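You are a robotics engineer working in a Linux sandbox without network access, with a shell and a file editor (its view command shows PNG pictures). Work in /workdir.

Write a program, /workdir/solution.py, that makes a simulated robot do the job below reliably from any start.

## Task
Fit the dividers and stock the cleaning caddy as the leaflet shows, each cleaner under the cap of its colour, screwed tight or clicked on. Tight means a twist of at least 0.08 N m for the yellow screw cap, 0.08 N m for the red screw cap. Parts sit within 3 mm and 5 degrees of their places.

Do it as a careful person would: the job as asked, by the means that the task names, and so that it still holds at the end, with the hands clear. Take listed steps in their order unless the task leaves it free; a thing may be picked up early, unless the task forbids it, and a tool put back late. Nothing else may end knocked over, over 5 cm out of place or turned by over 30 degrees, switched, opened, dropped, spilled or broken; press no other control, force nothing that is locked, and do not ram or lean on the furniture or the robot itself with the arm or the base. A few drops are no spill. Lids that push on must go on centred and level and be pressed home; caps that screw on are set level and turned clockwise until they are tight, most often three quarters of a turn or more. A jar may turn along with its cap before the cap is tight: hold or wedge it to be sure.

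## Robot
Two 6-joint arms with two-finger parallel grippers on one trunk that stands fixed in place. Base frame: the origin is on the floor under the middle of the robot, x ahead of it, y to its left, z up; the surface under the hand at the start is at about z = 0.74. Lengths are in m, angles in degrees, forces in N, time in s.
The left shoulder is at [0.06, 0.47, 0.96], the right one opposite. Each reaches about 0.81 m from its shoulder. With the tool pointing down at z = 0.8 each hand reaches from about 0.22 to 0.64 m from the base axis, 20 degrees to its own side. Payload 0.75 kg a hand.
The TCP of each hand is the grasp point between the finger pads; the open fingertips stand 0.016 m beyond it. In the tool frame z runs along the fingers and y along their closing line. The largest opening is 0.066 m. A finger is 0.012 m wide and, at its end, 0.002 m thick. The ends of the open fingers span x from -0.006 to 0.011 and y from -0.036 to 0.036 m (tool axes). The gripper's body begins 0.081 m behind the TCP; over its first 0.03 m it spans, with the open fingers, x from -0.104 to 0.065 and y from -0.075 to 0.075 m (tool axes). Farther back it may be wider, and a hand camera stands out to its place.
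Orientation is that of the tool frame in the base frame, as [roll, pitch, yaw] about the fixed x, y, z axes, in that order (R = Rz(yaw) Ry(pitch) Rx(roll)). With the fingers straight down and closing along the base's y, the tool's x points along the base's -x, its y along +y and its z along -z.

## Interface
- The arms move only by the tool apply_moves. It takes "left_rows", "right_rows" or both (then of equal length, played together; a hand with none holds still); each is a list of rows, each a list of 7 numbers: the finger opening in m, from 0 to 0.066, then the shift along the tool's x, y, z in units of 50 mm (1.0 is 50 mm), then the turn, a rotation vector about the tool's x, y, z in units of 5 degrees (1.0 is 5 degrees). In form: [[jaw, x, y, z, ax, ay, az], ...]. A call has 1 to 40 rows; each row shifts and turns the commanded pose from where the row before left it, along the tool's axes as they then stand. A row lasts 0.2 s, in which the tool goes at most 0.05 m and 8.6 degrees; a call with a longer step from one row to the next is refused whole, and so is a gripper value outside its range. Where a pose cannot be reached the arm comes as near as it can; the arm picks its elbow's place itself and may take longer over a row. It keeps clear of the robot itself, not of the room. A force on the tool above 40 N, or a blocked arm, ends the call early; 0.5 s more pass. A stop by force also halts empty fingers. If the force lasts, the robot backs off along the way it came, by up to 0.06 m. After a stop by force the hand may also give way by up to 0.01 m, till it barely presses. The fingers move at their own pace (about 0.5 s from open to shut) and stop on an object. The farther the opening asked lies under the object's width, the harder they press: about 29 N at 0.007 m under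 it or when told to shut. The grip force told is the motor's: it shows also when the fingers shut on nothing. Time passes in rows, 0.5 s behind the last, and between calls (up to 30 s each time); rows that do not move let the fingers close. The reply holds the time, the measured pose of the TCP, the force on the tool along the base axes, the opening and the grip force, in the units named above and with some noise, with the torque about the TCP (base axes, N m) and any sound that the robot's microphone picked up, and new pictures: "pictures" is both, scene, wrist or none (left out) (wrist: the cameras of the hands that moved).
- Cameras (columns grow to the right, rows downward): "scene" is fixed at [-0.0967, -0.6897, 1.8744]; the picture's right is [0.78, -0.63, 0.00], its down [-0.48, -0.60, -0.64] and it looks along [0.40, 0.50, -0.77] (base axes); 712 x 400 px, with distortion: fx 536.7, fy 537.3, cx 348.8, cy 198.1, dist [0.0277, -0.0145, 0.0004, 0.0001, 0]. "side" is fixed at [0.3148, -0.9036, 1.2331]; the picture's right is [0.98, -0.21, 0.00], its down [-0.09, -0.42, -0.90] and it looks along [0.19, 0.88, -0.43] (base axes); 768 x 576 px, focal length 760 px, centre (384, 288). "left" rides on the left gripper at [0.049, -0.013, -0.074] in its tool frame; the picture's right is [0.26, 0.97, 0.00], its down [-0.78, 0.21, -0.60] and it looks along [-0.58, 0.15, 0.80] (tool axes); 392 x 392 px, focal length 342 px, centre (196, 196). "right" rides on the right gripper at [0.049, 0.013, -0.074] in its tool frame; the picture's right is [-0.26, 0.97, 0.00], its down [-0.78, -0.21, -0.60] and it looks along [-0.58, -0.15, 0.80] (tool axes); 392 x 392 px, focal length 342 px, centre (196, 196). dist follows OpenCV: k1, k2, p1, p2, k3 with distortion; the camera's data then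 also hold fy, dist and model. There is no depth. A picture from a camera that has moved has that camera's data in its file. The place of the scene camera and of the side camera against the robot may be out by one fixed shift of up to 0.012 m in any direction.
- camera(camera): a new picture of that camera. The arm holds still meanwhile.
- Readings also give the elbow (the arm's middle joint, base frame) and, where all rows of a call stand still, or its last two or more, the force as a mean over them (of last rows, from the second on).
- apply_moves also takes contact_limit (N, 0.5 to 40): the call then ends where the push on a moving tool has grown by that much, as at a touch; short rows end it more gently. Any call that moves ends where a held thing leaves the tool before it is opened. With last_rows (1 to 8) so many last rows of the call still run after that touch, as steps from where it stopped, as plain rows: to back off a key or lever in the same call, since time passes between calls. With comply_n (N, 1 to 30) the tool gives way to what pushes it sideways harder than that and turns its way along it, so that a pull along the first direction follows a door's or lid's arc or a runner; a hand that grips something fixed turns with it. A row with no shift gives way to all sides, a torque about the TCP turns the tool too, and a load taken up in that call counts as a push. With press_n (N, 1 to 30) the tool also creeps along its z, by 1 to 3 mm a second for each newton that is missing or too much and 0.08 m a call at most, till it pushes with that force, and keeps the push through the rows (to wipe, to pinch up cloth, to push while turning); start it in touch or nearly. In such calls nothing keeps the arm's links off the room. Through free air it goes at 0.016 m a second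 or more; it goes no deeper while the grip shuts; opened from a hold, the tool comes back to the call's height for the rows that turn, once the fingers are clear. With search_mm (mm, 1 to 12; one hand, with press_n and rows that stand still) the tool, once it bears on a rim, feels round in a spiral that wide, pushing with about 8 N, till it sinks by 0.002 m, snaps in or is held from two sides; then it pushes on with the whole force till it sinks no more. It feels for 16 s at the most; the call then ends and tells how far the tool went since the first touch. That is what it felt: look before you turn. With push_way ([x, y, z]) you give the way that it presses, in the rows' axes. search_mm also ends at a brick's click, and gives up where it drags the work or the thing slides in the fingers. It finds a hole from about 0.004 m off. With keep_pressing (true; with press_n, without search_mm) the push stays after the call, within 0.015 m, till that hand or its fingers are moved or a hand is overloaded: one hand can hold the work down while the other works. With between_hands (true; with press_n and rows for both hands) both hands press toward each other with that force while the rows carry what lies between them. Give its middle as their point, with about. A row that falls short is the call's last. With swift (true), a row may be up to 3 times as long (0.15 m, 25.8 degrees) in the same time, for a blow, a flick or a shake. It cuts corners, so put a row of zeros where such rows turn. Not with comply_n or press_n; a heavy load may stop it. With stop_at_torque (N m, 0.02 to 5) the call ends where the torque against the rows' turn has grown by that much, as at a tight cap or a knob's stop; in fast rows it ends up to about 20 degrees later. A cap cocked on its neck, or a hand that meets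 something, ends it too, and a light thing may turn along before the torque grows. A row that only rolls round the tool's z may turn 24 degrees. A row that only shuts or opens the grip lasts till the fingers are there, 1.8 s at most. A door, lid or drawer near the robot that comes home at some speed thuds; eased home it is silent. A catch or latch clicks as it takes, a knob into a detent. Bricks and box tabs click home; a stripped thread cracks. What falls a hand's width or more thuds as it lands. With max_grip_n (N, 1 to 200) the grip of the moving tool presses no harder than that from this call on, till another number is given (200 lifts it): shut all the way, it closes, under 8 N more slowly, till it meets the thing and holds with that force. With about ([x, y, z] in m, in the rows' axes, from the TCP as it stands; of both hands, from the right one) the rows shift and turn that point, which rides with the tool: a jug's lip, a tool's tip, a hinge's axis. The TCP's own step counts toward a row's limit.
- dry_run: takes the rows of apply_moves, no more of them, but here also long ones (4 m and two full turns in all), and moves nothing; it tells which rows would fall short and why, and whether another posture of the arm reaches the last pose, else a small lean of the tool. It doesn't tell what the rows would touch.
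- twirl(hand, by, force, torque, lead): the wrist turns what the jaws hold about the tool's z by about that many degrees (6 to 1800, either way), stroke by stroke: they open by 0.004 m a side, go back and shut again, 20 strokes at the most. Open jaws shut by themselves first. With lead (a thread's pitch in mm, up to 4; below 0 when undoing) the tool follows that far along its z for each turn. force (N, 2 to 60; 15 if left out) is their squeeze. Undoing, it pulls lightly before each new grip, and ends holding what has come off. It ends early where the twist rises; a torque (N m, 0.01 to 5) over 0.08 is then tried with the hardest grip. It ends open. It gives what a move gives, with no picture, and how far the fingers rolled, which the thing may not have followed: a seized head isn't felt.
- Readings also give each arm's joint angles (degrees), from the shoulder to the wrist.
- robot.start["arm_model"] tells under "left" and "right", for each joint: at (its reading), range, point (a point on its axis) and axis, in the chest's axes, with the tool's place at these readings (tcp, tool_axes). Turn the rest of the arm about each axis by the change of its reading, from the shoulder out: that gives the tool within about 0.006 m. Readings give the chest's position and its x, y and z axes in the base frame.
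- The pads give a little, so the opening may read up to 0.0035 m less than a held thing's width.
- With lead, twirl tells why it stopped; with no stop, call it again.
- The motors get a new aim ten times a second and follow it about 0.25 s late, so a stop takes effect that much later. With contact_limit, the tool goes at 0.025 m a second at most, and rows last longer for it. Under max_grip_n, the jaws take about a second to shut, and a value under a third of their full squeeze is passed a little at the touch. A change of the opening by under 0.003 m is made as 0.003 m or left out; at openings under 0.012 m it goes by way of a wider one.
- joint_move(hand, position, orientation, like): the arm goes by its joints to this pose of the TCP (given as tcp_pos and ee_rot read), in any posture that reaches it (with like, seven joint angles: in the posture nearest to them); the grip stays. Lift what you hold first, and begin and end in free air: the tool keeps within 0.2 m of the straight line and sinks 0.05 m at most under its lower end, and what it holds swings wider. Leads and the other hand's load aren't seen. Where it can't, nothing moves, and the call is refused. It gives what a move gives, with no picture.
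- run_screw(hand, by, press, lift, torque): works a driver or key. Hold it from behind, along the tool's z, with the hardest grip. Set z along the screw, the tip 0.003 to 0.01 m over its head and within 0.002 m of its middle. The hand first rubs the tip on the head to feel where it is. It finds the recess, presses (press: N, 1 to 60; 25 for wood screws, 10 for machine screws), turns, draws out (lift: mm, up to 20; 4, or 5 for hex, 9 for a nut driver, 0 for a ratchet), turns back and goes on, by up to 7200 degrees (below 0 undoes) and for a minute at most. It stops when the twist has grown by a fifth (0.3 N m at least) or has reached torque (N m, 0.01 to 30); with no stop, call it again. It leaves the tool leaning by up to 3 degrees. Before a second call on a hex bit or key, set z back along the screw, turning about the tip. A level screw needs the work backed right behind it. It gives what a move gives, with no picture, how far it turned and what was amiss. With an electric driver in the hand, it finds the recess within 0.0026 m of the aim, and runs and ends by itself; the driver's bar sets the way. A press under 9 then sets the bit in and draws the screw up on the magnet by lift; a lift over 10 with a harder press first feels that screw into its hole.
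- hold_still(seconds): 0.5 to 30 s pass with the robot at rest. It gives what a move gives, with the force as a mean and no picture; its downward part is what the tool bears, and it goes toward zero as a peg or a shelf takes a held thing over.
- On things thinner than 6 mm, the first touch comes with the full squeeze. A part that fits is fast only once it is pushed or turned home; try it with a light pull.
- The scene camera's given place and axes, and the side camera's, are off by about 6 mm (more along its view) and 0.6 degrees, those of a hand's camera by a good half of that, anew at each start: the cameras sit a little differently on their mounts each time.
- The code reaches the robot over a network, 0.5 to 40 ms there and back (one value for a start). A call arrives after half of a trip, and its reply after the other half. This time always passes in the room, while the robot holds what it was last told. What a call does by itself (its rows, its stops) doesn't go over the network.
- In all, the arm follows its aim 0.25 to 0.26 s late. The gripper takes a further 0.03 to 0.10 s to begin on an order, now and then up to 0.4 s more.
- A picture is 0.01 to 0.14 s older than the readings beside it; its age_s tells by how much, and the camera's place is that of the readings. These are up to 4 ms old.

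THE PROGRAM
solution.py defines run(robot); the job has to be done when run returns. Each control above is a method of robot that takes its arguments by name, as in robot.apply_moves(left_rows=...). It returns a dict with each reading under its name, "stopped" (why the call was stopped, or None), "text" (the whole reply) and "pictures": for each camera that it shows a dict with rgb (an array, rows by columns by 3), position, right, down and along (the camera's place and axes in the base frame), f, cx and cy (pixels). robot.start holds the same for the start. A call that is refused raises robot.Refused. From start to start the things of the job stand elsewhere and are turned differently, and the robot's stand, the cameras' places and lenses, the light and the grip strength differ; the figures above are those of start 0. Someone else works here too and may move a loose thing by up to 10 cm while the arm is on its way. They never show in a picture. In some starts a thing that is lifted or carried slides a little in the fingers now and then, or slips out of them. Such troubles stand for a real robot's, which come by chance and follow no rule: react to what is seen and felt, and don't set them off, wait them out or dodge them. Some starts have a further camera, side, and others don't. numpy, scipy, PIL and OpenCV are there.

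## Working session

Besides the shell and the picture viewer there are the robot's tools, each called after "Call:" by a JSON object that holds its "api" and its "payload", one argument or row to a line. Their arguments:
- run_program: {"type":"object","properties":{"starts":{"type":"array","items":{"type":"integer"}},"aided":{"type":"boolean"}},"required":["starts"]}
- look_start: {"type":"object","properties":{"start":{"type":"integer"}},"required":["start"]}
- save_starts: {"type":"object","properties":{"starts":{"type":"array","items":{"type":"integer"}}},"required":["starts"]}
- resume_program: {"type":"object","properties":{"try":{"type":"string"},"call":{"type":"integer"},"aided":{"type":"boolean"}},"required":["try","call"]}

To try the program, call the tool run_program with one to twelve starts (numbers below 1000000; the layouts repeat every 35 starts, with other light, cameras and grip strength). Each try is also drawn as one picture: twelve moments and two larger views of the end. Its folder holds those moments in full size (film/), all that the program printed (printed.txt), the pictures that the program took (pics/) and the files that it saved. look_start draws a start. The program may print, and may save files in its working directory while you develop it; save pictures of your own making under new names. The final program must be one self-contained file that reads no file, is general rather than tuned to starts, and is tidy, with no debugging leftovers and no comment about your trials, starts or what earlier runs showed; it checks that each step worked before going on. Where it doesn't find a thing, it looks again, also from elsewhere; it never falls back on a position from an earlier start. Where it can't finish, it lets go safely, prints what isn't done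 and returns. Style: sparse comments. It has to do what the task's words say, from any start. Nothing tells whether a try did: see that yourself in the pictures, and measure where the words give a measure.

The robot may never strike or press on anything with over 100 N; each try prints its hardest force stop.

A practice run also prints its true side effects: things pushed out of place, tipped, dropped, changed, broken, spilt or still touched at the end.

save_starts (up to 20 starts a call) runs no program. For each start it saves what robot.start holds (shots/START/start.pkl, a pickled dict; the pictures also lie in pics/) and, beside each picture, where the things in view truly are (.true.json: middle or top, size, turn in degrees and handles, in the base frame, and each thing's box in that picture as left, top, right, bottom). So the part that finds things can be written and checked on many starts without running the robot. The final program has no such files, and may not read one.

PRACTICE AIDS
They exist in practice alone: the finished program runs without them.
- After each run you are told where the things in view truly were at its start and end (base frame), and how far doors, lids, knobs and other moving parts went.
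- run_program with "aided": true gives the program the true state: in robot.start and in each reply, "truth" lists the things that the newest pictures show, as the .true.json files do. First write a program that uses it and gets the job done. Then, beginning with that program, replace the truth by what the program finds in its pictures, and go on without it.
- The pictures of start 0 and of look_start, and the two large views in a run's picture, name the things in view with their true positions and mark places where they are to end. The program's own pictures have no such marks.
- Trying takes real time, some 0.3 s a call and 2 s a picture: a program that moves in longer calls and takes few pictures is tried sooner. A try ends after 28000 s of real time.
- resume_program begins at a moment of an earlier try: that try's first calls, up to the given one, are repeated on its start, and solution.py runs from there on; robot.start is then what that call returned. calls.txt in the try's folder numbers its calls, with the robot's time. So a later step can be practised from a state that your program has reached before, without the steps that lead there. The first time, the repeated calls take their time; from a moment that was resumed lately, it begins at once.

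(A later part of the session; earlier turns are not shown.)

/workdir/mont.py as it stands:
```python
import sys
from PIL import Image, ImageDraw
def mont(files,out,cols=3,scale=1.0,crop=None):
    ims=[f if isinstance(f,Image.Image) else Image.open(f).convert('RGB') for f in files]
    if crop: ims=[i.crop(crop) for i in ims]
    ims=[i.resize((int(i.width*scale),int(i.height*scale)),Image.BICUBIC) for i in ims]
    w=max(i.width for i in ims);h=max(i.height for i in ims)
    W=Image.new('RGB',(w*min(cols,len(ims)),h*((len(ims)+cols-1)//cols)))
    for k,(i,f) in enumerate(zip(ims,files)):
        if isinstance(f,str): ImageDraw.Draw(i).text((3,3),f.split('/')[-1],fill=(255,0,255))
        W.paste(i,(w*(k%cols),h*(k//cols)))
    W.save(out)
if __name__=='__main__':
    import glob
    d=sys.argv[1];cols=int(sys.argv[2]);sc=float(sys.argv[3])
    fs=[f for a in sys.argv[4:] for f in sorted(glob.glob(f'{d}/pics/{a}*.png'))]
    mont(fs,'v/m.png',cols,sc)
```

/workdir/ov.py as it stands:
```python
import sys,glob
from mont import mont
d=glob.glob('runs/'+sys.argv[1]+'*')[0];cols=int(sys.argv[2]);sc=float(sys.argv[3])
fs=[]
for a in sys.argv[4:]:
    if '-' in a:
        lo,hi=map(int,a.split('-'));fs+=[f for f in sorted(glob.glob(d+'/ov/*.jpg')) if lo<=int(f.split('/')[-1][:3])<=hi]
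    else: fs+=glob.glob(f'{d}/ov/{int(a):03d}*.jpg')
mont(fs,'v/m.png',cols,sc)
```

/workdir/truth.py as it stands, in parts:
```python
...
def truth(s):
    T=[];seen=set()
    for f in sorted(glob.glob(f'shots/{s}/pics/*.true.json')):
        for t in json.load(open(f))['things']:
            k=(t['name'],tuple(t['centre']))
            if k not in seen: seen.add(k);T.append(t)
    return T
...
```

Call:
{"api": "run_program", "payload": {
  "starts": [11],
  "aided": true
}}

```text
start 11: the program ran to its end; ended at 362 s after 317 calls; force stops 1, the hardest at 49 N; side effects: none; picture: runs/023_start11/film.png
truly, at the start (base frame, m): cleaning caddy middle [0.55, -0.137, 0.771], turned -14.0 degrees; long divider middle [0.718, 0.17, 0.772], turned -90.0 degrees; short divider middle [0.678, 0.17, 0.772], turned -90.0 degrees; short divider middle [0.638, 0.17, 0.772], turned -90.0 degrees; yellow bottle middle [0.542, -0.455, 0.8], turned -90.0 degrees; blue can middle [0.542, -0.295, 0.807], turned -90.0 degrees; orange can middle [0.638, -0.375, 0.807], turned -90.0 degrees; green shaker middle [0.638, -0.455, 0.792], turned -90.0 degrees; purple shaker middle [0.638, -0.295, 0.792], turned -90.0 degrees; red bottle middle [0.542, -0.375, 0.8], turned -90.0 degrees; yellow screw cap middle [0.498, 0.17, 0.753], turned -90.0 degrees; blue spray cap middle [0.576, 0.092, 0.76], turned -90.0 degrees; orange spray cap middle [0.508, 0.341, 0.756], turned -108.0 degrees; green shaker lid middle [0.576, 0.17, 0.751], turned -90.0 degrees; purple shaker lid middle [0.498, 0.092, 0.751], turned -90.0 degrees; red screw cap middle [0.576, 0.248, 0.753], turned -90.0 degrees
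truly, at the end (base frame, m): cleaning caddy middle [0.302, 0.033, 0.771], turned -89.0 degrees; long divider middle [0.641, 0.184, 0.772], turned -81.0 degrees; short divider middle [0.601, 0.178, 0.772], turned -81.0 degrees; short divider middle [0.562, 0.172, 0.772], turned -81.0 degrees; yellow bottle middle [0.542, -0.455, 0.8], turned -90.0 degrees; blue can middle [0.542, -0.295, 0.807], turned -90.0 degrees; orange can middle [0.638, -0.375, 0.807], turned -90.0 degrees; green shaker middle [0.638, -0.455, 0.792], turned -90.0 degrees; purple shaker middle [0.638, -0.295, 0.792], turned -90.0 degrees; red bottle middle [0.542, -0.375, 0.8], turned -90.0 degrees; yellow screw cap middle [0.425, 0.15, 0.753], turned -81.0 degrees; blue spray cap middle [0.514, 0.085, 0.76], turned -81.0 degrees; orange spray cap middle [0.508, 0.341, 0.756], turned -108.0 degrees; green shaker lid middle [0.502, 0.162, 0.751], turned -81.0 degrees; purple shaker lid middle [0.437, 0.072, 0.751], turned -81.0 degrees; red screw cap middle [0.489, 0.24, 0.753], turned -81.0 degrees
, 1.0]  
   [291] right sees yellow_bot:0.61 blue_can:0.67 orange_can:0.77 green_shak:0.84 purple_sha:0.91 red_bottle:0.78
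[292] 340s 11  r [0.1802, -0.1189, 1.0236] w0.0658 g0.1 F[-1.7, -3.8, -1.6]  
   [293] right sees caddy:0.67 blue_cap:0.00 purple_cap:0.00
[294] 343s 7  r [0.2551, -0.2212, 1.0265] w0.0658 g0.0 F[2.3, 3.5, 2.0]  
   [295] right sees caddy:0.82
[296] 345s 9  r [0.1802, -0.2525, 1.0281] w0.0658 g0.0 F[2.0, 2.2, 0.6]  
   [297] right sees yellow_bot:0.63 blue_can:0.59 red_bottle:0.97
[298] 347s 7  r [0.2229, -0.3702, 1.0236] w0.0658 g0.2 F[2.5, 1.6, 1.9]  
   [299] right sees caddy:0.83 blue_can:0.46
[300] 350s 11  r [0.2171, -0.3505, 1.0259] w0.0658 g0.0 F[2.0, 1.3, 2.0]  
   [301] right sees yellow_bot:0.62 orange_can:0.74 green_shak:0.72 red_bottle:0.79
[302] 352s 7  r [0.1916, -0.4738, 1.0232] w0.0658 g0.0 F[2.7, -0.4, 0.8]  
   [303] right sees yellow_bot:0.67 blue_can:0.62 green_shak:1.00 red_bottle:0.73
trouble: the long divider cannot be found
      TRUE long divider [0.641, 0.184, 0.772] yaw=-81.0 tilt=4 foot_top_z=[0.744, 0.8]
=== fit_divider long divider False call 304 t 352.1
[305] 353s 1  l [0.221, 0.367, 1.0223] w0.066 g0.1 F[-2.2, 1.1, -1.2]  
[306] 354s 3  l [0.2221, 0.364, 1.0596] w0.066 g0.0 F[-0.4, -0.2, -2.6]  
        miss [  0.90  -2.81   7.51  -0.86  -1.95   0.30]
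[307] 355s joint_move  l [0.2214, 0.364, 1.0604] w0.066 g0.0 F[2.2, -0.4, 2.4]  
[308] 356s 1  l [0.2214, 0.3639, 1.0604] w0.066 g0.1 F[0.9, -0.3, 0.5]  
[309] 356s 1  r [0.1914, -0.474, 1.0231] w0.0658 g0.0 F[2.3, 0.6, 1.1]  
[310] 357s 3  r [0.1936, -0.4741, 1.0544] w0.0658 g0.1 F[-1.7, -0.1, -1.7]  
        miss [  1.98   0.05   1.29   0.09  -0.07   0.16]
[311] 358s joint_move  r [0.1938, -0.4738, 1.0548] w0.0658 g0.0 F[-0.6, -0.6, -0.5]  
[312] 359s 1  r [0.1938, -0.4738, 1.0548] w0.0658 g0.1 F[-0.5, -0.2, -2.0]  
[313] 361s 6  l [0.3019, 0.3356, 1.0011] w0.066 g0.1 F[-2.5, 0.5, -1.1]  
[314] 362s 5  r [0.3039, -0.3183, 0.9996] w0.0658 g0.1 F[-2.3, -1.1, -0.9]  
JUDGE caddy [0.302, 0.033, 0.771] -89.0 est [  0.30   0.03   0.77] -89.62327068071697
UNDONE ['fit the long divider', 'fit the short divider 1', 'fit the short divider 2', 'stock the yellow bottle', 'stock the blue can', 'stock the orange can', 'stock the green shaker', 'stock the purple shaker', 'stock the red bottle', 'close the yellow bottle', 'close the blue can', 'close the orange can', 'close the green shaker', 'close the purple shaker', 'close the red bottle', 'check the stocked caddy']
```

View /workdir/runs/023_start11/film.png

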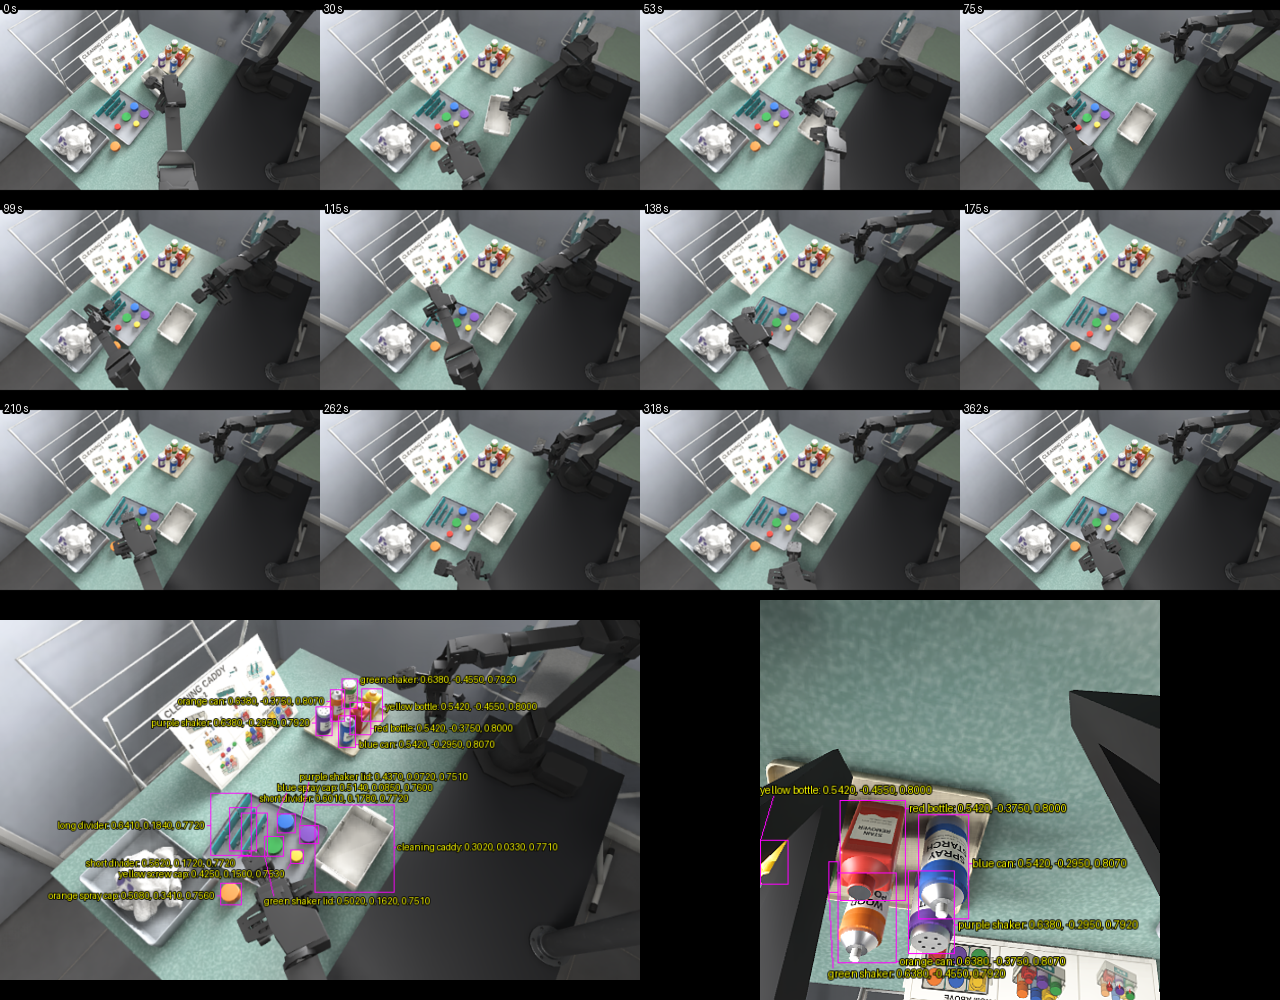

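```bash
cd /workdir && head -90 runs/023_start11/printed.txt | cut -c1-220
```

```text
=== prepare caddy True call 12 t 8.7
[13] 17s 7  l [0.3022, 0.3411, 1.0024] w0.066 g0.0 F[2.6, -0.5, 0.1]  
[14] 19s 7  r [0.541, -0.2035, 0.8426] w0.066 g0.1 F[-4.5, -2.8, 0.4]  
   [15] right sees caddy:0.90 orange_can:0.94 purple_sha:0.86
[16] 20s 3  r [0.533, -0.198, 0.8266] w0.03 g0.0 F[1.3, 0.8, 1.5]  
        miss [  0.27   1.54  -0.73  -0.02  -0.12   0.09]
[17] 21s 4  r [0.5322, -0.1992, 0.7973] w0.03 g0.0 F[0.7, 0.4, 1.6]  
        miss [ -0.70   0.37  -0.65  -0.06  -0.06   0.14]
[18] 22s 1  r [0.5322, -0.1994, 0.7967] w0.0025 g32.8 F[-0.2, -0.2, 1.8]  
[19] 23s 3  r [0.5308, -0.2013, 0.8214] w0.0025 g33.0 F[1.0, 0.3, -4.6]  
        miss [ -1.26  -1.96  -5.21  -0.50   0.28  -0.14]
   caddy room 0.01
[20] 30s 23  r [0.2423, -0.0167, 0.8436] w0.0025 g33.0 F[-2.3, -5.0, -1.9]  
[21] 32s 6  l [0.2013, 0.1335, 0.9138] w0.066 g0.1 F[-0.8, 2.7, -0.6]  
   [22] left sees caddy:0.67
[23] 34s 5  r [0.2486, -0.017, 0.8029] w0.0025 g33.4 F[0.9, 1.0, -0.7]  
        miss [  1.46  -0.71  -3.21  -0.35   0.13  -0.07]
   [24] left sees caddy:0.68
[25] 34s 2  r [0.2488, -0.0165, 0.7984] w0.0025 g32.8 F[0.2, 0.3, 1.4]  
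        miss [  1.70   0.22   0.27   0.11  -0.12  -0.05]
[26] 36s 1  r [0.2483, -0.0168, 0.7978] w0.0135 g0.1 F[0.3, -0.3, 0.8]  
[27] 37s 4  r [0.2491, -0.015, 0.8526] w0.0135 g0.1 F[0.5, 0.6, -2.0]  
        miss [  1.22   1.85   4.74   0.50  -0.23  -0.19]
[28] 38s 1  r [0.2492, -0.0146, 0.8544] w0.0655 g0.1 F[-0.7, 0.4, -1.2]  
   [29] left sees caddy:0.63
   [30] right sees caddy:0.95
[31] 40s 7  l [0.299, 0.3374, 1.0005] w0.066 g0.0 F[-2.5, 1.5, -2.3]  
[32] 41s 4  r [0.3744, 0.0323, 0.8427] w0.0655 g0.0 F[-3.9, -6.5, -0.3]  
   [33] right sees caddy:0.83
[34] 42s 2  r [0.3805, 0.0419, 0.8325] w0.0305 g0.0 F[-5.5, -8.1, -0.4]  
        miss [  3.55   4.08   2.71   0.73  -0.43   0.04]
[35] 44s 5  r [0.3755, 0.0355, 0.789] w0.0305 g0.1 F[2.2, 2.8, 0.1]  
        miss [ -1.48  -2.52 -11.12  -0.87   0.50   0.13]
[36] 46s 6  r [0.3772, 0.0385, 0.7986] w0.0305 g0.0 F[0.4, 2.0, 2.7]  
        miss [  0.22   0.53  -1.67  -0.04   0.10   0.07]
[37] 47s 1  r [0.3769, 0.0382, 0.7979] w0.0025 g32.0 F[-1.8, -2.6, 4.1]  
[38] 48s 3  r [0.3759, 0.0362, 0.8204] w0.0025 g32.9 F[0.8, 0.8, -4.1]  
        miss [ -0.96  -1.93  -7.30  -0.89   0.47   0.14]
   caddy room 0.01
[39] 51s 11  r [0.3602, 0.0427, 0.8313] w0.0025 g33.1 F[-5.9, -8.2, -1.9]  
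[40] 53s 6  l [0.2212, 0.1276, 0.9053] w0.066 g0.2 F[-1.4, 2.1, 0.0]  
   [41] left sees caddy:0.59
[42] 55s 4  r [0.363, 0.0387, 0.8017] w0.0025 g32.5 F[-4.2, -5.4, -1.0]  
        miss [ -0.62  -2.08  -3.44  -0.91   0.15   0.29]
   [43] left sees caddy:0.56
[44] 56s 2  r [0.3652, 0.0411, 0.7983] w0.0026 g33.0 F[0.8, 2.4, 7.8]  
        miss [  1.31   0.22   0.86   0.25  -0.15   0.03]
[45] 57s 1  r [0.3637, 0.0399, 0.7951] w0.0136 g0.0 F[-5.4, -6.6, 0.9]  
[46] 58s 4  r [0.364, 0.042, 0.8478] w0.0136 g0.0 F[0.4, 1.2, -1.6]  
        miss [  0.45   2.31   2.63   0.68  -0.21   0.03]
[47] 59s 1  r [0.3649, 0.0429, 0.8525] w0.0658 g0.1 F[3.3, 5.4, -0.4]  
   [48] left sees caddy:0.55 blue_can:0.74
   [49] right sees caddy:0.97
=== fetch_caddy caddy True call 49 t 59.2
grip long divider [ 82.00   0.00  45.00] cost 79 [146.87   7.73  83.76]
[50] 65s 23  r [0.3022, -0.3168, 1.01] w0.0658 g0.1 F[3.3, 2.3, 0.4]  
[51] 69s 15  l [0.7148, 0.2425, 0.8313] w0.066 g0.0 F[1.0, -0.7, 0.8]  
   [52] left sees long_divid:0.69 short_divi:0.07
[53] 70s 2  l [0.7141, 0.2436, 0.8165] w0.02 g0.0 F[7.9, -2.9, -0.6]  
        miss [ -0.66  -2.82  -1.14  -0.32   0.21  -0.23]
[54] 71s 4  l [0.712, 0.2442, 0.7859] w0.02 g0.1 F[0.1, -0.8, 1.9]  
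        miss [ -2.67  -1.75  -4.87  -0.06   0.27  -0.16]
[55] 72s 5  l [0.7146, 0.2452, 0.7904] w0.02 g0.0 F[-7.9, 2.4, 2.0]  
        miss [ -0.10  -0.77  -0.37   0.08  -0.15  -0.24]
[56] 74s 3  l [0.7026, 0.2474, 0.7902] w0.0116 g19.9 F[8.8, -2.3, 2.8]  
        miss [  4.42   2.06  10.18  -0.66  -1.16   0.37]
[57] 75s 1  l [0.7024, 0.2475, 0.7902] w0.0116 g33.2 F[10.1, -3.5, 3.5]  
trouble: the fingers missed the long divider
      TRUE long divider [0.709, 0.173, 0.772] yaw=-90.0 tilt=4 foot_top_z=[0.744, 0.8]
[59] 76s 1  l [0.6991, 0.2431, 0.7873] w0.0226 g0.0 F[3.2, -1.3, -0.5]  
[60] 77s 5  l [0.697, 0.2447, 0.8481] w0.0226 g0.0 F[0.4, 0.4, -2.6]  
        miss [ -2.42   0.67   0.63   0.62   0.14  -0.46]
[61] 78s joint_move  l [0.6944, 0.2462, 0.8439] w0.0226 g0.1 F[1.1, -0.6, 1.0]  
[62] 80s 1  l [0.6938, 0.2464, 0.8432] w0.0655 g0.0 F[-3.4, 1.6, -0.1]  
[63] 80s 1  r [0.302, -0.317, 1.0099] w0.0658 g0.0 F[2.6, 1.4, 0.8]  
[64] 81s 3  r [0.2961, -0.3169, 1.0499] w0.0658 g0.1 F[0.1, 0.3, -1.2]  
        miss [ -5.85   0.21   9.66   1.57  -0.55  -0.08]
[65] 82s joint_move  r [0.2942, -0.3143, 1.051] w0.0658 g0.0 F[2.6, 1.5, 1.2]  
[66] 83s 1  r [0.2941, -0.3142, 1.0511] w0.0658 g0.1 F[2.7, 1.6, 0.2]  
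[67] 85s 7  r [0.1901, -0.065, 1.0244] w0.0658 g0.2 F[-1.1, -4.1, -2.4]  
   [68] right sees caddy:0.58 blue_cap:1.00 green_cap:1.00 purple_cap:0.97 red_cap:0.95
[69] 88s 10  l [0.5348, 0.2031, 0.9795] w0.0655 g0.0 F[7.7, -5.4, 0.6]  
   [70] left sees long_divid:0.66 short_divi:0.92 short_divi:0.75 blue_cap:0.90 green_cap:0.77 purple_cap:0.83 red_cap:0.92
grip long divider [ 82.00   0.00  45.00] cost 76 [148.26  17.63  78.96]
[71] 91s 11  l [0.7075, 0.2506, 0.822] w0.0655 g0.1 F[-6.6, 2.0, 1.4]  
   [72] left sees long_divid:0.59 short_divi:0.00 purple_sha:1.00
[73] 92s 4  l [0.7025, 0.2457, 0.817] w0.0204 g0.0 F[9.1, -1.9, -1.3]  
        miss [ -0.16  -1.61   0.71  -0.34   0.37   0.01]
[74] 94s 4  l [0.7119, 0.2448, 0.8155] w0.0194 g0.0 F[-7.5, 3.9, 18.0]  
        miss [  9.24  -1.49  26.27  -1.34  -2.84   0.53]
```

```bash
cd /workdir && sed -n 90,190p runs/023_start11/printed.txt | cut -c1-220; python3 ov.py 023 3 0.9 52 70 72
```

```text
        miss [  9.24  -1.49  26.27  -1.34  -2.84   0.53]
[75] 96s 7  l [0.7123, 0.2446, 0.815] w0.0191 g0.1 F[-12.8, 5.5, 26.5]  
        miss [  9.58  -1.87  25.76  -0.74  -2.80   0.13]
[76] 98s 7  l [0.7135, 0.2444, 0.8149] w0.0187 g0.0 F[-13.4, 5.0, 33.1]  
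        miss [ 10.78  -2.00  25.68  -0.98  -2.94   0.30]
[77] 99s 6  l [0.7047, 0.2427, 0.8107] w0.0056 g0.0 F[9.5, -2.1, 36.8]  
        miss [ 17.02  -2.76  31.50  -1.19  -4.83   0.32]
[78] 100s 1  l [0.7033, 0.2425, 0.8083] w0.0 g26.2 F[6.9, -0.8, 35.3]  
trouble: the fingers missed the long divider
      TRUE long divider [0.714, 0.171, 0.772] yaw=-90.0 tilt=2 foot_top_z=[0.743, 0.8]
[80] 102s 1  l [0.704, 0.2427, 0.8112] w0.0072 g0.1 F[5.8, -0.7, 37.9]  
[81] 102s 4  l [0.7033, 0.2426, 0.8133] w0.0063 g0.1 F[-2.8, 0.4, 0.5] stopped in row 2 (left hand): the force on the tool passed its limit at 49 N (the readings are from after the stop); the commanded pose is now the me
trouble: stopped on the way: stopped in row 2 (left hand): the force on the tool passed its limit at 49 N (the readings are from after the stop); the commanded pose is now the measured one
      TRUE long divider [0.714, 0.171, 0.772] yaw=-90.0 tilt=2 foot_top_z=[0.744, 0.8]
[83] 103s 1  l [0.7041, 0.2417, 0.8146] w0.0173 g0.1 F[2.5, -1.4, 0.4]  
[84] 105s 4  l [0.6809, 0.2507, 0.8044] w0.0174 g0.3 F[1.6, 0.4, -3.2]  
        miss [-23.48   6.69 -70.56   2.71   8.15  -0.42]
[85] 106s joint_move  l [0.662, 0.2578, 0.7614] w0.0187 g4.3 F[1.6, -0.6, 14.0]  
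[86] 107s 1  l [0.6685, 0.2589, 0.7712] w0.0643 g0.0 F[6.5, -0.3, 20.2]  
[87] 107s 1  r [0.1903, -0.0646, 1.0251] w0.0658 g0.2 F[-0.4, -2.6, -1.8]  
[88] 108s 3  r [0.1911, -0.0647, 1.0595] w0.0658 g0.0 F[-0.5, -2.4, -2.4]  
        miss [  0.57   0.40   4.30   0.51  -0.30   0.09]
[89] 109s joint_move  r [0.1921, -0.0649, 1.06] w0.0658 g0.1 F[1.7, 4.8, 1.8]  
[90] 110s 1  r [0.1921, -0.065, 1.06] w0.0658 g0.1 F[2.0, 4.6, 1.6]  
[91] 111s 1  r [0.1972, -0.071, 1.0288] w0.0658 g0.1 F[2.3, 6.1, 0.9]  
   [92] right sees caddy:0.58 blue_cap:0.10 purple_cap:0.00
[93] 115s 17  l [0.5142, 0.2163, 0.9339] w0.066 g0.2 F[6.9, -4.4, 0.2]  
   refit short divider 2 0.09 -> 0.86 [-16.95  14.97   4.59  -5.41   4.90  -7.52]
   [94] left sees long_divid:0.00 short_divi:0.86 yellow_cap:0.00 orange_cap:1.00 green_cap:0.00 red_cap:0.00
[95] 117s 7  l [0.4781, 0.0625, 0.9155] w0.066 g0.2 F[-4.2, 5.4, -0.8]  
   [96] left sees long_divid:0.00 short_divi:0.40 yellow_cap:0.00 blue_cap:0.00 green_cap:0.00 purple_cap:0.00
[97] 120s 11  l [0.5728, 0.3524, 0.9586] w0.066 g0.0 F[-5.1, 1.6, -0.9]  
   refit short divider 1 0.00 -> 0.68 [-26.02 -12.94 -10.02  -4.86   9.21  -2.76]
   [98] left sees long_divid:0.00 short_divi:0.68 short_divi:0.77 green_cap:0.00 red_cap:0.00
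[99] 122s 7  l [0.4011, 0.1781, 1.022] w0.066 g0.2 F[-4.7, 3.7, -1.6]  
   [100] left sees caddy:1.00 long_divid:0.00 short_divi:0.77 blue_cap:0.00 orange_cap:0.97 green_cap:0.00 purple_cap:0.00
[101] 124s 4  l [0.3307, 0.3226, 1.0253] w0.066 g0.0 F[3.5, -2.2, 0.7]  
   [102] left sees long_divid:0.00 short_divi:0.37 blue_cap:0.00 orange_cap:1.00 green_cap:0.00 purple_cap:0.00
[103] 127s 11  r [0.3019, -0.3234, 1.0019] w0.0658 g0.0 F[3.0, 1.3, 0.6]  
[104] 129s 6  l [0.3082, 0.1155, 1.0198] w0.066 g0.0 F[-2.8, 3.5, -3.1]  
   [105] left sees caddy:0.91 long_divid:0.00 blue_cap:0.00 purple_cap:0.00
[106] 132s 9  l [0.5433, 0.3461, 0.965] w0.066 g0.0 F[-5.8, 1.6, -1.8]  
   [107] left sees long_divid:0.00 short_divi:0.63 short_divi:0.85 blue_cap:0.00 green_cap:0.00 red_cap:0.00
[108] 133s 5  l [0.4437, 0.2054, 1.024] w0.066 g0.0 F[-4.0, 4.0, -1.7]  
   [109] left sees caddy:0.94 long_divid:0.00 short_divi:0.92 blue_can:0.89 blue_cap:0.00 orange_cap:1.00 green_cap:0.00 purple_cap:0.00 red_cap:0.00
[110] 136s 7  l [0.3633, 0.0992, 0.9916] w0.066 g0.1 F[-0.7, 0.1, 1.4]  
   [111] left sees caddy:0.95 long_divid:0.00 blue_cap:0.00 green_cap:0.00 purple_cap:0.00
[112] 138s 7  l [0.417, 0.3586, 1.0227] w0.066 g0.0 F[3.6, -1.2, 0.9]  
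   [113] left sees long_divid:0.00 short_divi:0.76 blue_cap:0.00 orange_cap:0.95 green_cap:0.00
[114] 140s 7  l [0.4133, 0.2321, 1.0234] w0.066 g0.0 F[-4.0, 2.0, -1.8]  
   [115] left sees long_divid:0.00 short_divi:0.70 short_divi:0.43 yellow_cap:0.00 orange_cap:0.97 green_cap:0.00
[116] 142s 7  l [0.4038, 0.4788, 1.0275] w0.066 g0.0 F[3.5, 0.1, 0.6]  
   [117] left sees long_divid:0.00 orange_cap:0.97
[118] 144s 7  l [0.4374, 0.3592, 1.0195] w0.066 g0.1 F[-3.6, 1.6, -0.6]  
   [119] left sees orange_cap:0.93
[120] 148s 13  l [0.264, 0.2362, 1.0254] w0.066 g0.0 F[1.4, -2.1, 1.7]  
   [121] left sees caddy:0.89
[122] 150s 7  l [0.1874, 0.1316, 1.0213] w0.066 g0.1 F[-1.1, 2.9, -1.8]  
   [123] left sees caddy:0.62 blue_cap:0.03 purple_cap:0.00
[124] 152s 7  l [0.2207, 0.3882, 1.0265] w0.066 g0.0 F[1.4, -0.3, 0.6]  
   [125] left sees caddy:0.34
[126] 154s 7  l [0.1905, 0.2672, 1.0199] w0.066 g0.0 F[-1.1, 2.3, -0.7]  
   [127] left sees caddy:0.57 blue_cap:0.00 orange_cap:1.00 purple_cap:0.00
[128] 156s 6  l [0.1837, 0.4856, 1.0274] w0.066 g0.2 F[2.0, -0.2, 1.1]  
   [129] left sees orange_cap:1.00
[130] 158s 7  l [0.2178, 0.3653, 1.0202] w0.066 g0.0 F[-1.1, 1.5, -1.3]  
   [131] left sees orange_cap:1.00
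[132] 160s 7  r [0.3597, -0.0881, 0.9956] w0.0658 g0.1 F[-3.0, -4.3, -2.0]  
   [133] right sees caddy:0.96 long_divid:0.00
[134] 162s 7  r [0.4482, -0.193, 1.0184] w0.0658 g0.1 F[-5.2, -2.8, -1.6]  
   refit blue can 0.46 -> 0.65 [  7.59   1.54  -0.57   0.34  -1.20   1.82]
   [135] right sees long_divid:0.00 short_divi:0.60 blue_can:0.65 purple_sha:0.92 blue_cap:0.00 purple_cap:0.00
[136] 165s 9  r [0.416, -0.2161, 1.023] w0.0658 g0.0 F[4.9, 3.1, 1.5]  
   [137] right sees blue_can:0.66 orange_can:0.83 green_shak:0.97 purple_sha:0.90 red_bottle:0.91
[138] 167s 7  r [0.4247, -0.3436, 1.0224] w0.0658 g0.1 F[5.4, 1.6, 0.7]  
   [139] right sees yellow_bot:0.65 blue_can:0.67 orange_can:0.80 purple_sha:0.91 red_bottle:0.84
[140] 170s 9  r [0.4468, -0.3459, 1.023] w0.0658 g0.1 F[-1.1, -0.3, -0.2]  
   [141] right sees yellow_bot:0.56 blue_can:0.49 orange_can:0.79 green_shak:0.93 purple_sha:0.88 red_bottle:0.85
[142] 172s 7  r [0.4145, -0.4684, 1.0231] w0.0658 g0.0 F[4.8, 0.2, -0.7]  
   [143] right sees yellow_bot:0.55 blue_can:0.70 orange_can:0.80 green_shak:0.83 purple_sha:0.89 red_bottle:0.76
[144] 175s 11  r [0.1787, -0.1187, 1.0252] w0.0658 g0.0 F[-1.3, -3.6, -1.0]  
   [145] right sees caddy:0.63 blue_cap:0.00 purple_cap:0.00
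[146] 177s 7  r [0.256, -0.2215, 1.0232] w0.0658 g0.0 F[3.2, 2.8, 0.8]  
   [147] right sees caddy:0.83
[148] 179s 9  r [0.1819, -0.2537, 1.0263] w0.0658 g0.1 F[0.9, 2.4, 1.2]  
   [149] right sees yellow_bot:0.69 blue_can:0.60 red_bottle:0.92
[150] 181s 7  r [0.2236, -0.3703, 1.0225] w0.0658 g0.1 F[1.1, 1.8, 2.6]  
   [151] right sees caddy:0.81 blue_can:0.47
[152] 184s 11  r [0.2174, -0.3504, 1.0262] w0.0658 g0.0 F[2.4, 2.0, 1.5]  
   [153] right sees yellow_bot:0.60 orange_can:0.74 green_shak:0.75 red_bottle:0.83
[154] 186s 7  r [0.1927, -0.4737, 1.0262] w0.0658 g0.1 F[2.2, -0.1, 1.9]  
   [155] right sees yellow_bot:0.74 blue_can:0.67 green_shak:1.00 red_bottle:0.76
trouble: the long divider cannot be found
      TRUE long divider [0.641, 0.184, 0.772] yaw=-81.0 tilt=4 foot_top_z=[0.744, 0.8]
[157] 187s 1  l [0.2181, 0.3649, 1.0202] w0.066 g0.1 F[-2.5, 1.4, -1.0]  
[158] 188s 3  l [0.2203, 0.3631, 1.0576] w0.066 g0.1 F[-0.9, 0.1, -2.3]  
        miss [  2.21  -1.61   7.62  -1.03  -1.54   0.10]
[159] 189s joint_move  l [0.2206, 0.3629, 1.0582] w0.066 g0.1 F[0.9, -1.0, 0.6]  
[160] 190s 1  l [0.2206, 0.3629, 1.0582] w0.066 g0.1 F[1.1, -0.3, 0.7]  
[161] 190s 1  r [0.1926, -0.474, 1.0262] w0.0658 g0.0 F[2.0, 0.0, 2.1]  
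[162] 192s 3  r [0.1921, -0.4756, 1.0523] w0.0658 g0.0 F[-1.1, 0.8, -1.5]  
```

View /workdir/v/m.png

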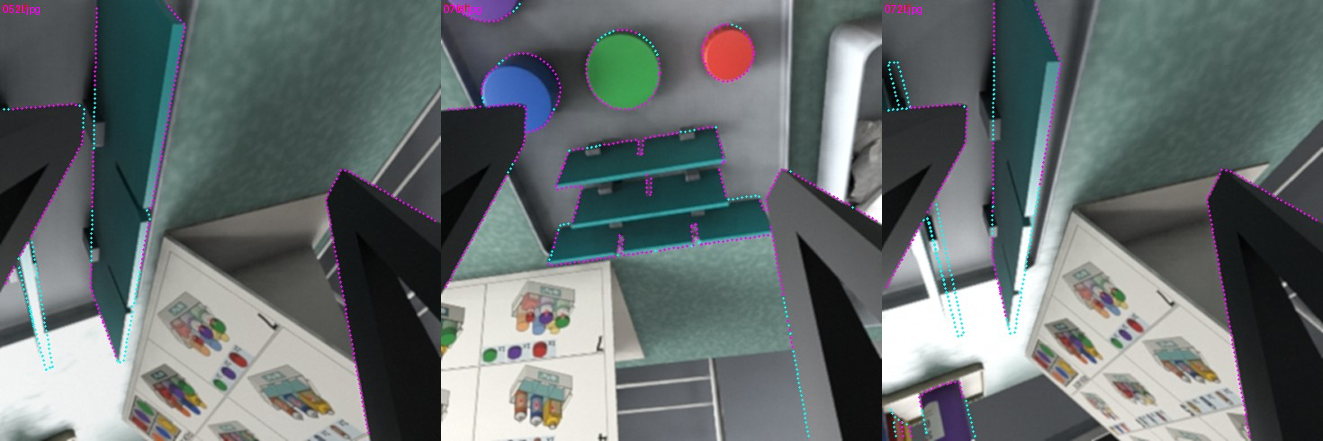

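```bash
cd /workdir && ls runs; grep -A16 "^grip long" runs/020*/printed.txt | cut -c1-200 | head -40; grep -A14 "^grip long" runs/011*/printed.txt | cut -c1-200 | head -30; grep -A12 "^grip short" runs/020*/printed.txt | cut -c1-200 | head -30
```

```text
003_start0
004_start0
004_start3
005_start30
006_start0
007_start0
008_start0
009_start1
009_start2
009_start4
009_start5
009_start7
009_start9
010_start1
011_start1
012_start1
013_start1
014_start2
015_start3
016_start3
017_start3
018_start4
019_start4
020_start6
021_start11
022_start11
022_start15
022_start25
023_start11
grip long divider [ 70.00   0.00  45.00] cost 47 [163.08  28.60  81.98]
[30] 38s 14  l [0.6644, 0.1934, 0.8393] w0.066 g0.0 F[1.0, -0.3, 1.2]  
   [31] left sees long_divid:0.72 short_divi:0.77 blue_can:0.85 purple_sha:0.82
[32] 40s 3  l [0.663, 0.1905, 0.8234] w0.0204 g0.1 F[8.7, -2.3, -2.7]  
        miss [ -4.05  -5.53  -3.91  -0.14   1.12  -0.16]
[33] 41s 3  l [0.6647, 0.1918, 0.7991] w0.0204 g0.0 F[1.6, -1.5, 1.5]  
        miss [ -2.62  -4.41  -1.22  -0.11   0.07  -0.58]
[34] 42s 4  l [0.6693, 0.1956, 0.803] w0.0204 g0.0 F[-5.1, 2.2, 1.3]  
        miss [  2.02  -0.70   2.68  -0.20  -0.46  -0.08]
[35] 43s 2  l [0.6602, 0.1988, 0.7969] w0.009 g1.1 F[9.2, -3.5, -1.4]  
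        miss [  1.43   2.32  -0.48  -0.25  -0.32   0.55]
[36] 44s 1  l [0.6587, 0.1992, 0.7973] w0.0048 g32.9 F[3.2, 0.0, 0.2]  
[37] 45s 3  l [0.6523, 0.1976, 0.8276] w0.0022 g33.1 F[0.9, -0.8, -4.6]  
        miss [ -6.06  -1.30  -9.90   0.53   1.56  -0.13]
   sights 0.86 best 0.88 2
[38] 50s 19  r [0.2089, -0.0634, 0.9125] w0.066 g0.1 F[1.3, 4.0, -0.8]  
[39] 54s 19  l [0.3062, 0.0977, 0.8829] w0.0018 g32.9 F[0.9, 0.2, 1.4]  
grip short divider 1 [ 32.00   0.00  45.00] cost 7 [-179.98  10.14  90.47]
[60] 68s 8  l [0.5871, 0.1519, 0.8375] w0.066 g0.0 F[-7.2, 4.1, 0.0]  
   [61] left sees short_divi:0.93 short_divi:0.56 blue_can:0.76 purple_sha:0.82 blue_cap:1.00 green_cap:0.83
[62] 70s 2  l [0.5842, 0.1519, 0.822] w0.0198 g0.1 F[10.2, -3.6, -1.4]  
        miss [  0.15  -0.13  -5.23   0.11   0.37  -0.15]
[63] 71s 3  l [0.5842, 0.1512, 0.8025] w0.0198 g0.1 F[0.1, -0.2, 0.0]  
        miss [ -0.24  -0.74   2.16  -0.24   0.18   0.03]
[64] 72s 1  l [0.5837, 0.1527, 0.7958] w0.0098 g0.1 F[3.8, -1.6, 0.5]  
        miss [ -0.84   0.82  -4.43   0.14   0.19  -0.01]
[65] 72s 1  l [0.5839, 0.1527, 0.7956] w0.0018 g32.8 F[6.1, -1.3, 4.5]  
[66] 74s 3  l [0.5857, 0.1526, 0.8436] w0.0018 g33.3 F[7.2, -3.4, -1.9]  
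        miss [  2.14  -0.25   7.90  -0.19  -0.70   0.29]
   sights 0.60 best 0.84 8
--
grip short divider 2 [ 32.00   0.00  45.00] cost 25 [173.58  29.91  87.82]
[95] 102s 13  l [0.6305, 0.1584, 0.8439] w0.066 g0.0 F[-7.1, 2.7, 0.6]  
   [96] left sees short_divi:0.86 blue_can:0.77 purple_sha:0.71
[97] 103s 3  l [0.6228, 0.1562, 0.8235] w0.02 g0.1 F[9.3, -2.9, -2.6]  
        miss [ -1.86  -0.43  -4.22  -0.28   0.82  -0.01]
[98] 104s 3  l [0.6257, 0.1552, 0.8024] w0.02 g0.0 F[1.7, -0.4, 1.5]  
        miss [  0.73  -1.59   1.66  -0.28  -0.14   0.40]
[99] 104s 1  l [0.6212, 0.1574, 0.7995] w0.0084 g0.1 F[9.2, -3.7, -2.7]  
        miss [ -0.24   0.72  -0.77   0.09  -0.12  -0.17]
[100] 105s 1  l [0.6212, 0.1576, 0.7997] w0.0018 g32.6 F[9.0, -3.2, 0.1]  
[101] 106s 3  l [0.6211, 0.1571, 0.8393] w0.0018 g33.0 F[1.0, -0.5, -3.7]  
        miss [  0.50  -0.32  -0.68   0.31  -0.09  -0.48]
   sights 0.71 best 0.84 13
```

```bash
cd /workdir && cat truth.py lib.py | head -80; python3 - <<'E'
from truth import *
for s in range(35):
    T=truth(s)
    T=list(T.values()) if isinstance(T,dict) else T
    print(s,[ (t['name'][:5],t['centre'][:2],t['yaw']) for t in T if 'long' in t['name'] or 'caddy' in t['name'] or 'tray' in t['name']])
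E
```

```text
import json,glob,pickle,numpy as np
def truth(s):
    T=[];seen=set()
    for f in sorted(glob.glob(f'shots/{s}/pics/*.true.json')):
        for t in json.load(open(f))['things']:
            k=(t['name'],tuple(t['centre']))
            if k not in seen: seen.add(k);T.append(t)
    return T
def start(s): return pickle.load(open(f'shots/{s}/start.pkl','rb'))
import glob,pickle,time,sys
for _f in sorted(glob.glob('/workdir/src/*.py')): exec(compile(open(_f).read(),_f,'exec'))
import truth as TR
from PIL import Image
from mont import mont
np.set_printoptions(suppress=True,linewidth=200,formatter={'float':lambda x:'%6.2f'%x})
U=np.repeat([MM,DEG],3)
def tname(n):
    w=n.split()
    if n=='cleaning caddy': return 'caddy'
    if w[-1] in('cap','lid'): return w[0]+' cap'
    return n
def true_pose(things,thing):
    c=[t for t in things if thing.name.startswith(tname(t['name']))]
    if not c: return None
    t=min(c,key=lambda t:np.linalg.norm(np.array(t['centre'])-thing.centre()))
    return t
def errs(sc,things):
    for th in sc.known():
        t=true_pose(things,th)
        if t is None: continue
        per={'caddy':np.pi,'divider':np.pi,'bottle':np.pi/2}.get(th.kind)
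        print('   %-16s'%th.name,(th.centre()-t['centre'])/MM,'%5.1f'%(wrap(heading(th.where())-t['yaw']*DEG,per)/DEG if per else 0),'sd',np.sqrt(np.diag(sc.belief.P)[th.slots])/U)
def overlay(sc,arm,pic,scale=1.5,things=None):
    im=cv2.resize(pic.rgb,None,fx=scale,fy=scale,interpolation=cv2.INTER_CUBIC);C=arm.camera.where()
    arm.fingers.solids=finger_shapes(round(arm.width,4),True)
    for th in (things or sc.known())+[arm.fingers]:
        if th.pose is None: continue
        o=Outline(pic,th,inv(C)@th.where(),sc.pieces(C,th))
        if len(o.uv)==0: continue
        off,w=o.search(pic,3);good=((abs(off)<1.1)&(w>.08)).any(1)
        for uv,g in zip(o.uv,good): cv2.circle(im,tuple(int(x) for x in ((uv+.5)*scale-.5)*8),8,(255,0,255) if g else (0,255,255),-1,8,3)
    return Image.fromarray(im)
class Replay:
    Refused=KeyError
    def __init__(s,L): s.L=L;s.start=L[0][2];s.n=0
    def __getattr__(s,name):
        def f(**kw):
            s.n+=1;assert s.L[s.n][0]==name,(s.n,name,s.L[s.n][0]);return s.L[s.n][2]
        return f
def truth_of(L):
    T={}
    for _,_,r in L:
        for t in r.get('truth',()): T[(t['name'],round(t['centre'][0],2) if t['name']=='short divider' else 0)]=t
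    return list(T.values())
class _U(pickle.Unpickler):
    def persistent_load(s,n): return globals().get(n)
def load_ck(path): return _U(open('/workdir/runs/'+path,'rb')).load()
0 [('clean', [0.539, -0.099], 0.0), ('long ', [0.668, 0.17], -90.0)]
1 [('clean', [0.561, -0.128], 16.0), ('long ', [0.668, 0.17], -90.0)]
2 [('clean', [0.52, -0.1], -90.0), ('long ', [0.668, 0.17], -90.0)]
3 [('clean', [0.547, -0.112], -15.0), ('long ', [0.668, 0.17], -90.0)]
4 [('clean', [0.52, -0.06], 173.0), ('long ', [0.668, 0.17], -90.0)]
5 [('clean', [0.459, -0.1], 100.0), ('long ', [0.668, 0.17], -90.0)]
6 [('clean', [0.505, -0.151], -94.0), ('long ', [0.668, 0.12], -90.0)]
7 [('clean', [0.511, -0.09], -89.0), ('long ', [0.668, 0.17], -90.0)]
8 [('clean', [0.505, -0.108], -140.0), ('long ', [0.668, 0.17], -90.0)]
9 [('clean', [0.574, -0.128], -7.0), ('long ', [0.668, 0.17], -90.0)]
10 [('clean', [0.487, -0.075], 165.0), ('long ', [0.668, 0.17], -90.0)]
11 [('clean', [0.55, -0.137], -14.0), ('long ', [0.718, 0.17], -90.0)]
12 [('clean', [0.482, -0.072], 162.0), ('long ', [0.668, 0.17], -90.0)]
13 [('clean', [0.543, -0.077], -177.0), ('long ', [0.668, 0.17], -90.0)]
14 [('clean', [0.472, -0.09], -167.0), ('long ', [0.668, 0.17], -90.0)]
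15 [('clean', [0.454, -0.174], -19.0), ('long ', [0.668, 0.12], -90.0)]
16 [('clean', [0.52, -0.143], -175.0), ('long ', [0.668, 0.17], -90.0)]
17 [('clean', [0.467, -0.075], -172.0), ('long ', [0.668, 0.17], -90.0)]
18 [('clean', [0.446, -0.108], 85.0), ('long ', [0.668, 0.17], -90.0)]
19 [('clean', [0.442, -0.112], 17.0), ('long ', [0.668, 0.17], -90.0)]
20 [('clean', [0.548, -0.123], -16.0), ('long ', [0.668, 0.12], -90.0)]
21 [('clean', [0.484, -0.049], 175.0), ('long ', [0.668, 0.17], -90.0)]
22 [('clean', [0.559, -0.096], 4.0), ('long ', [0.668, 0.17], -90.0)]
23 [('clean', [0.54, -0.116], -169.0), ('long ', [0.668, 0.17], -90.0)]
24 [('clean', [0.509, -0.106], -95.0), ('long ', [0.668, 0.17], -90.0)]
25 [('clean', [0.515, -0.082], -162.0), ('long ', [0.718, 0.17], -90.0)]
26 [('clean', [0.553, -0.112], -14.0), ('long ', [0.668, 0.17], -90.0)]
27 [('clean', [0.504, -0.113], 165.0), ('long ', [0.718, 0.17], -90.0)]
28 [('clean', [0.555, -0.136], 171.0), ('long ', [0.668, 0.17], -90.0)]
29 [('clean', [0.448, -0.096], -148.0), ('long ', [0.668, 0.17], -90.0)]
30 [('clean', [0.52, -0.1], -90.0), ('long ', [0.668, 0.17], -90.0)]
31 [('clean', [0.448, -0.124], -172.0), ('long ', [0.668, 0.17], -90.0)]
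32 [('clean', [0.46, -0.081], -18.0), ('long ', [0.668, 0.17], -90.0)]
33 [('clean', [0.491, -0.093], 155.0), ('long ', [0.668, 0.17], -90.0)]
34 [('clean', [0.485, -0.114], -169.0), ('long ', [0.668, 0.17], -90.0)]
```

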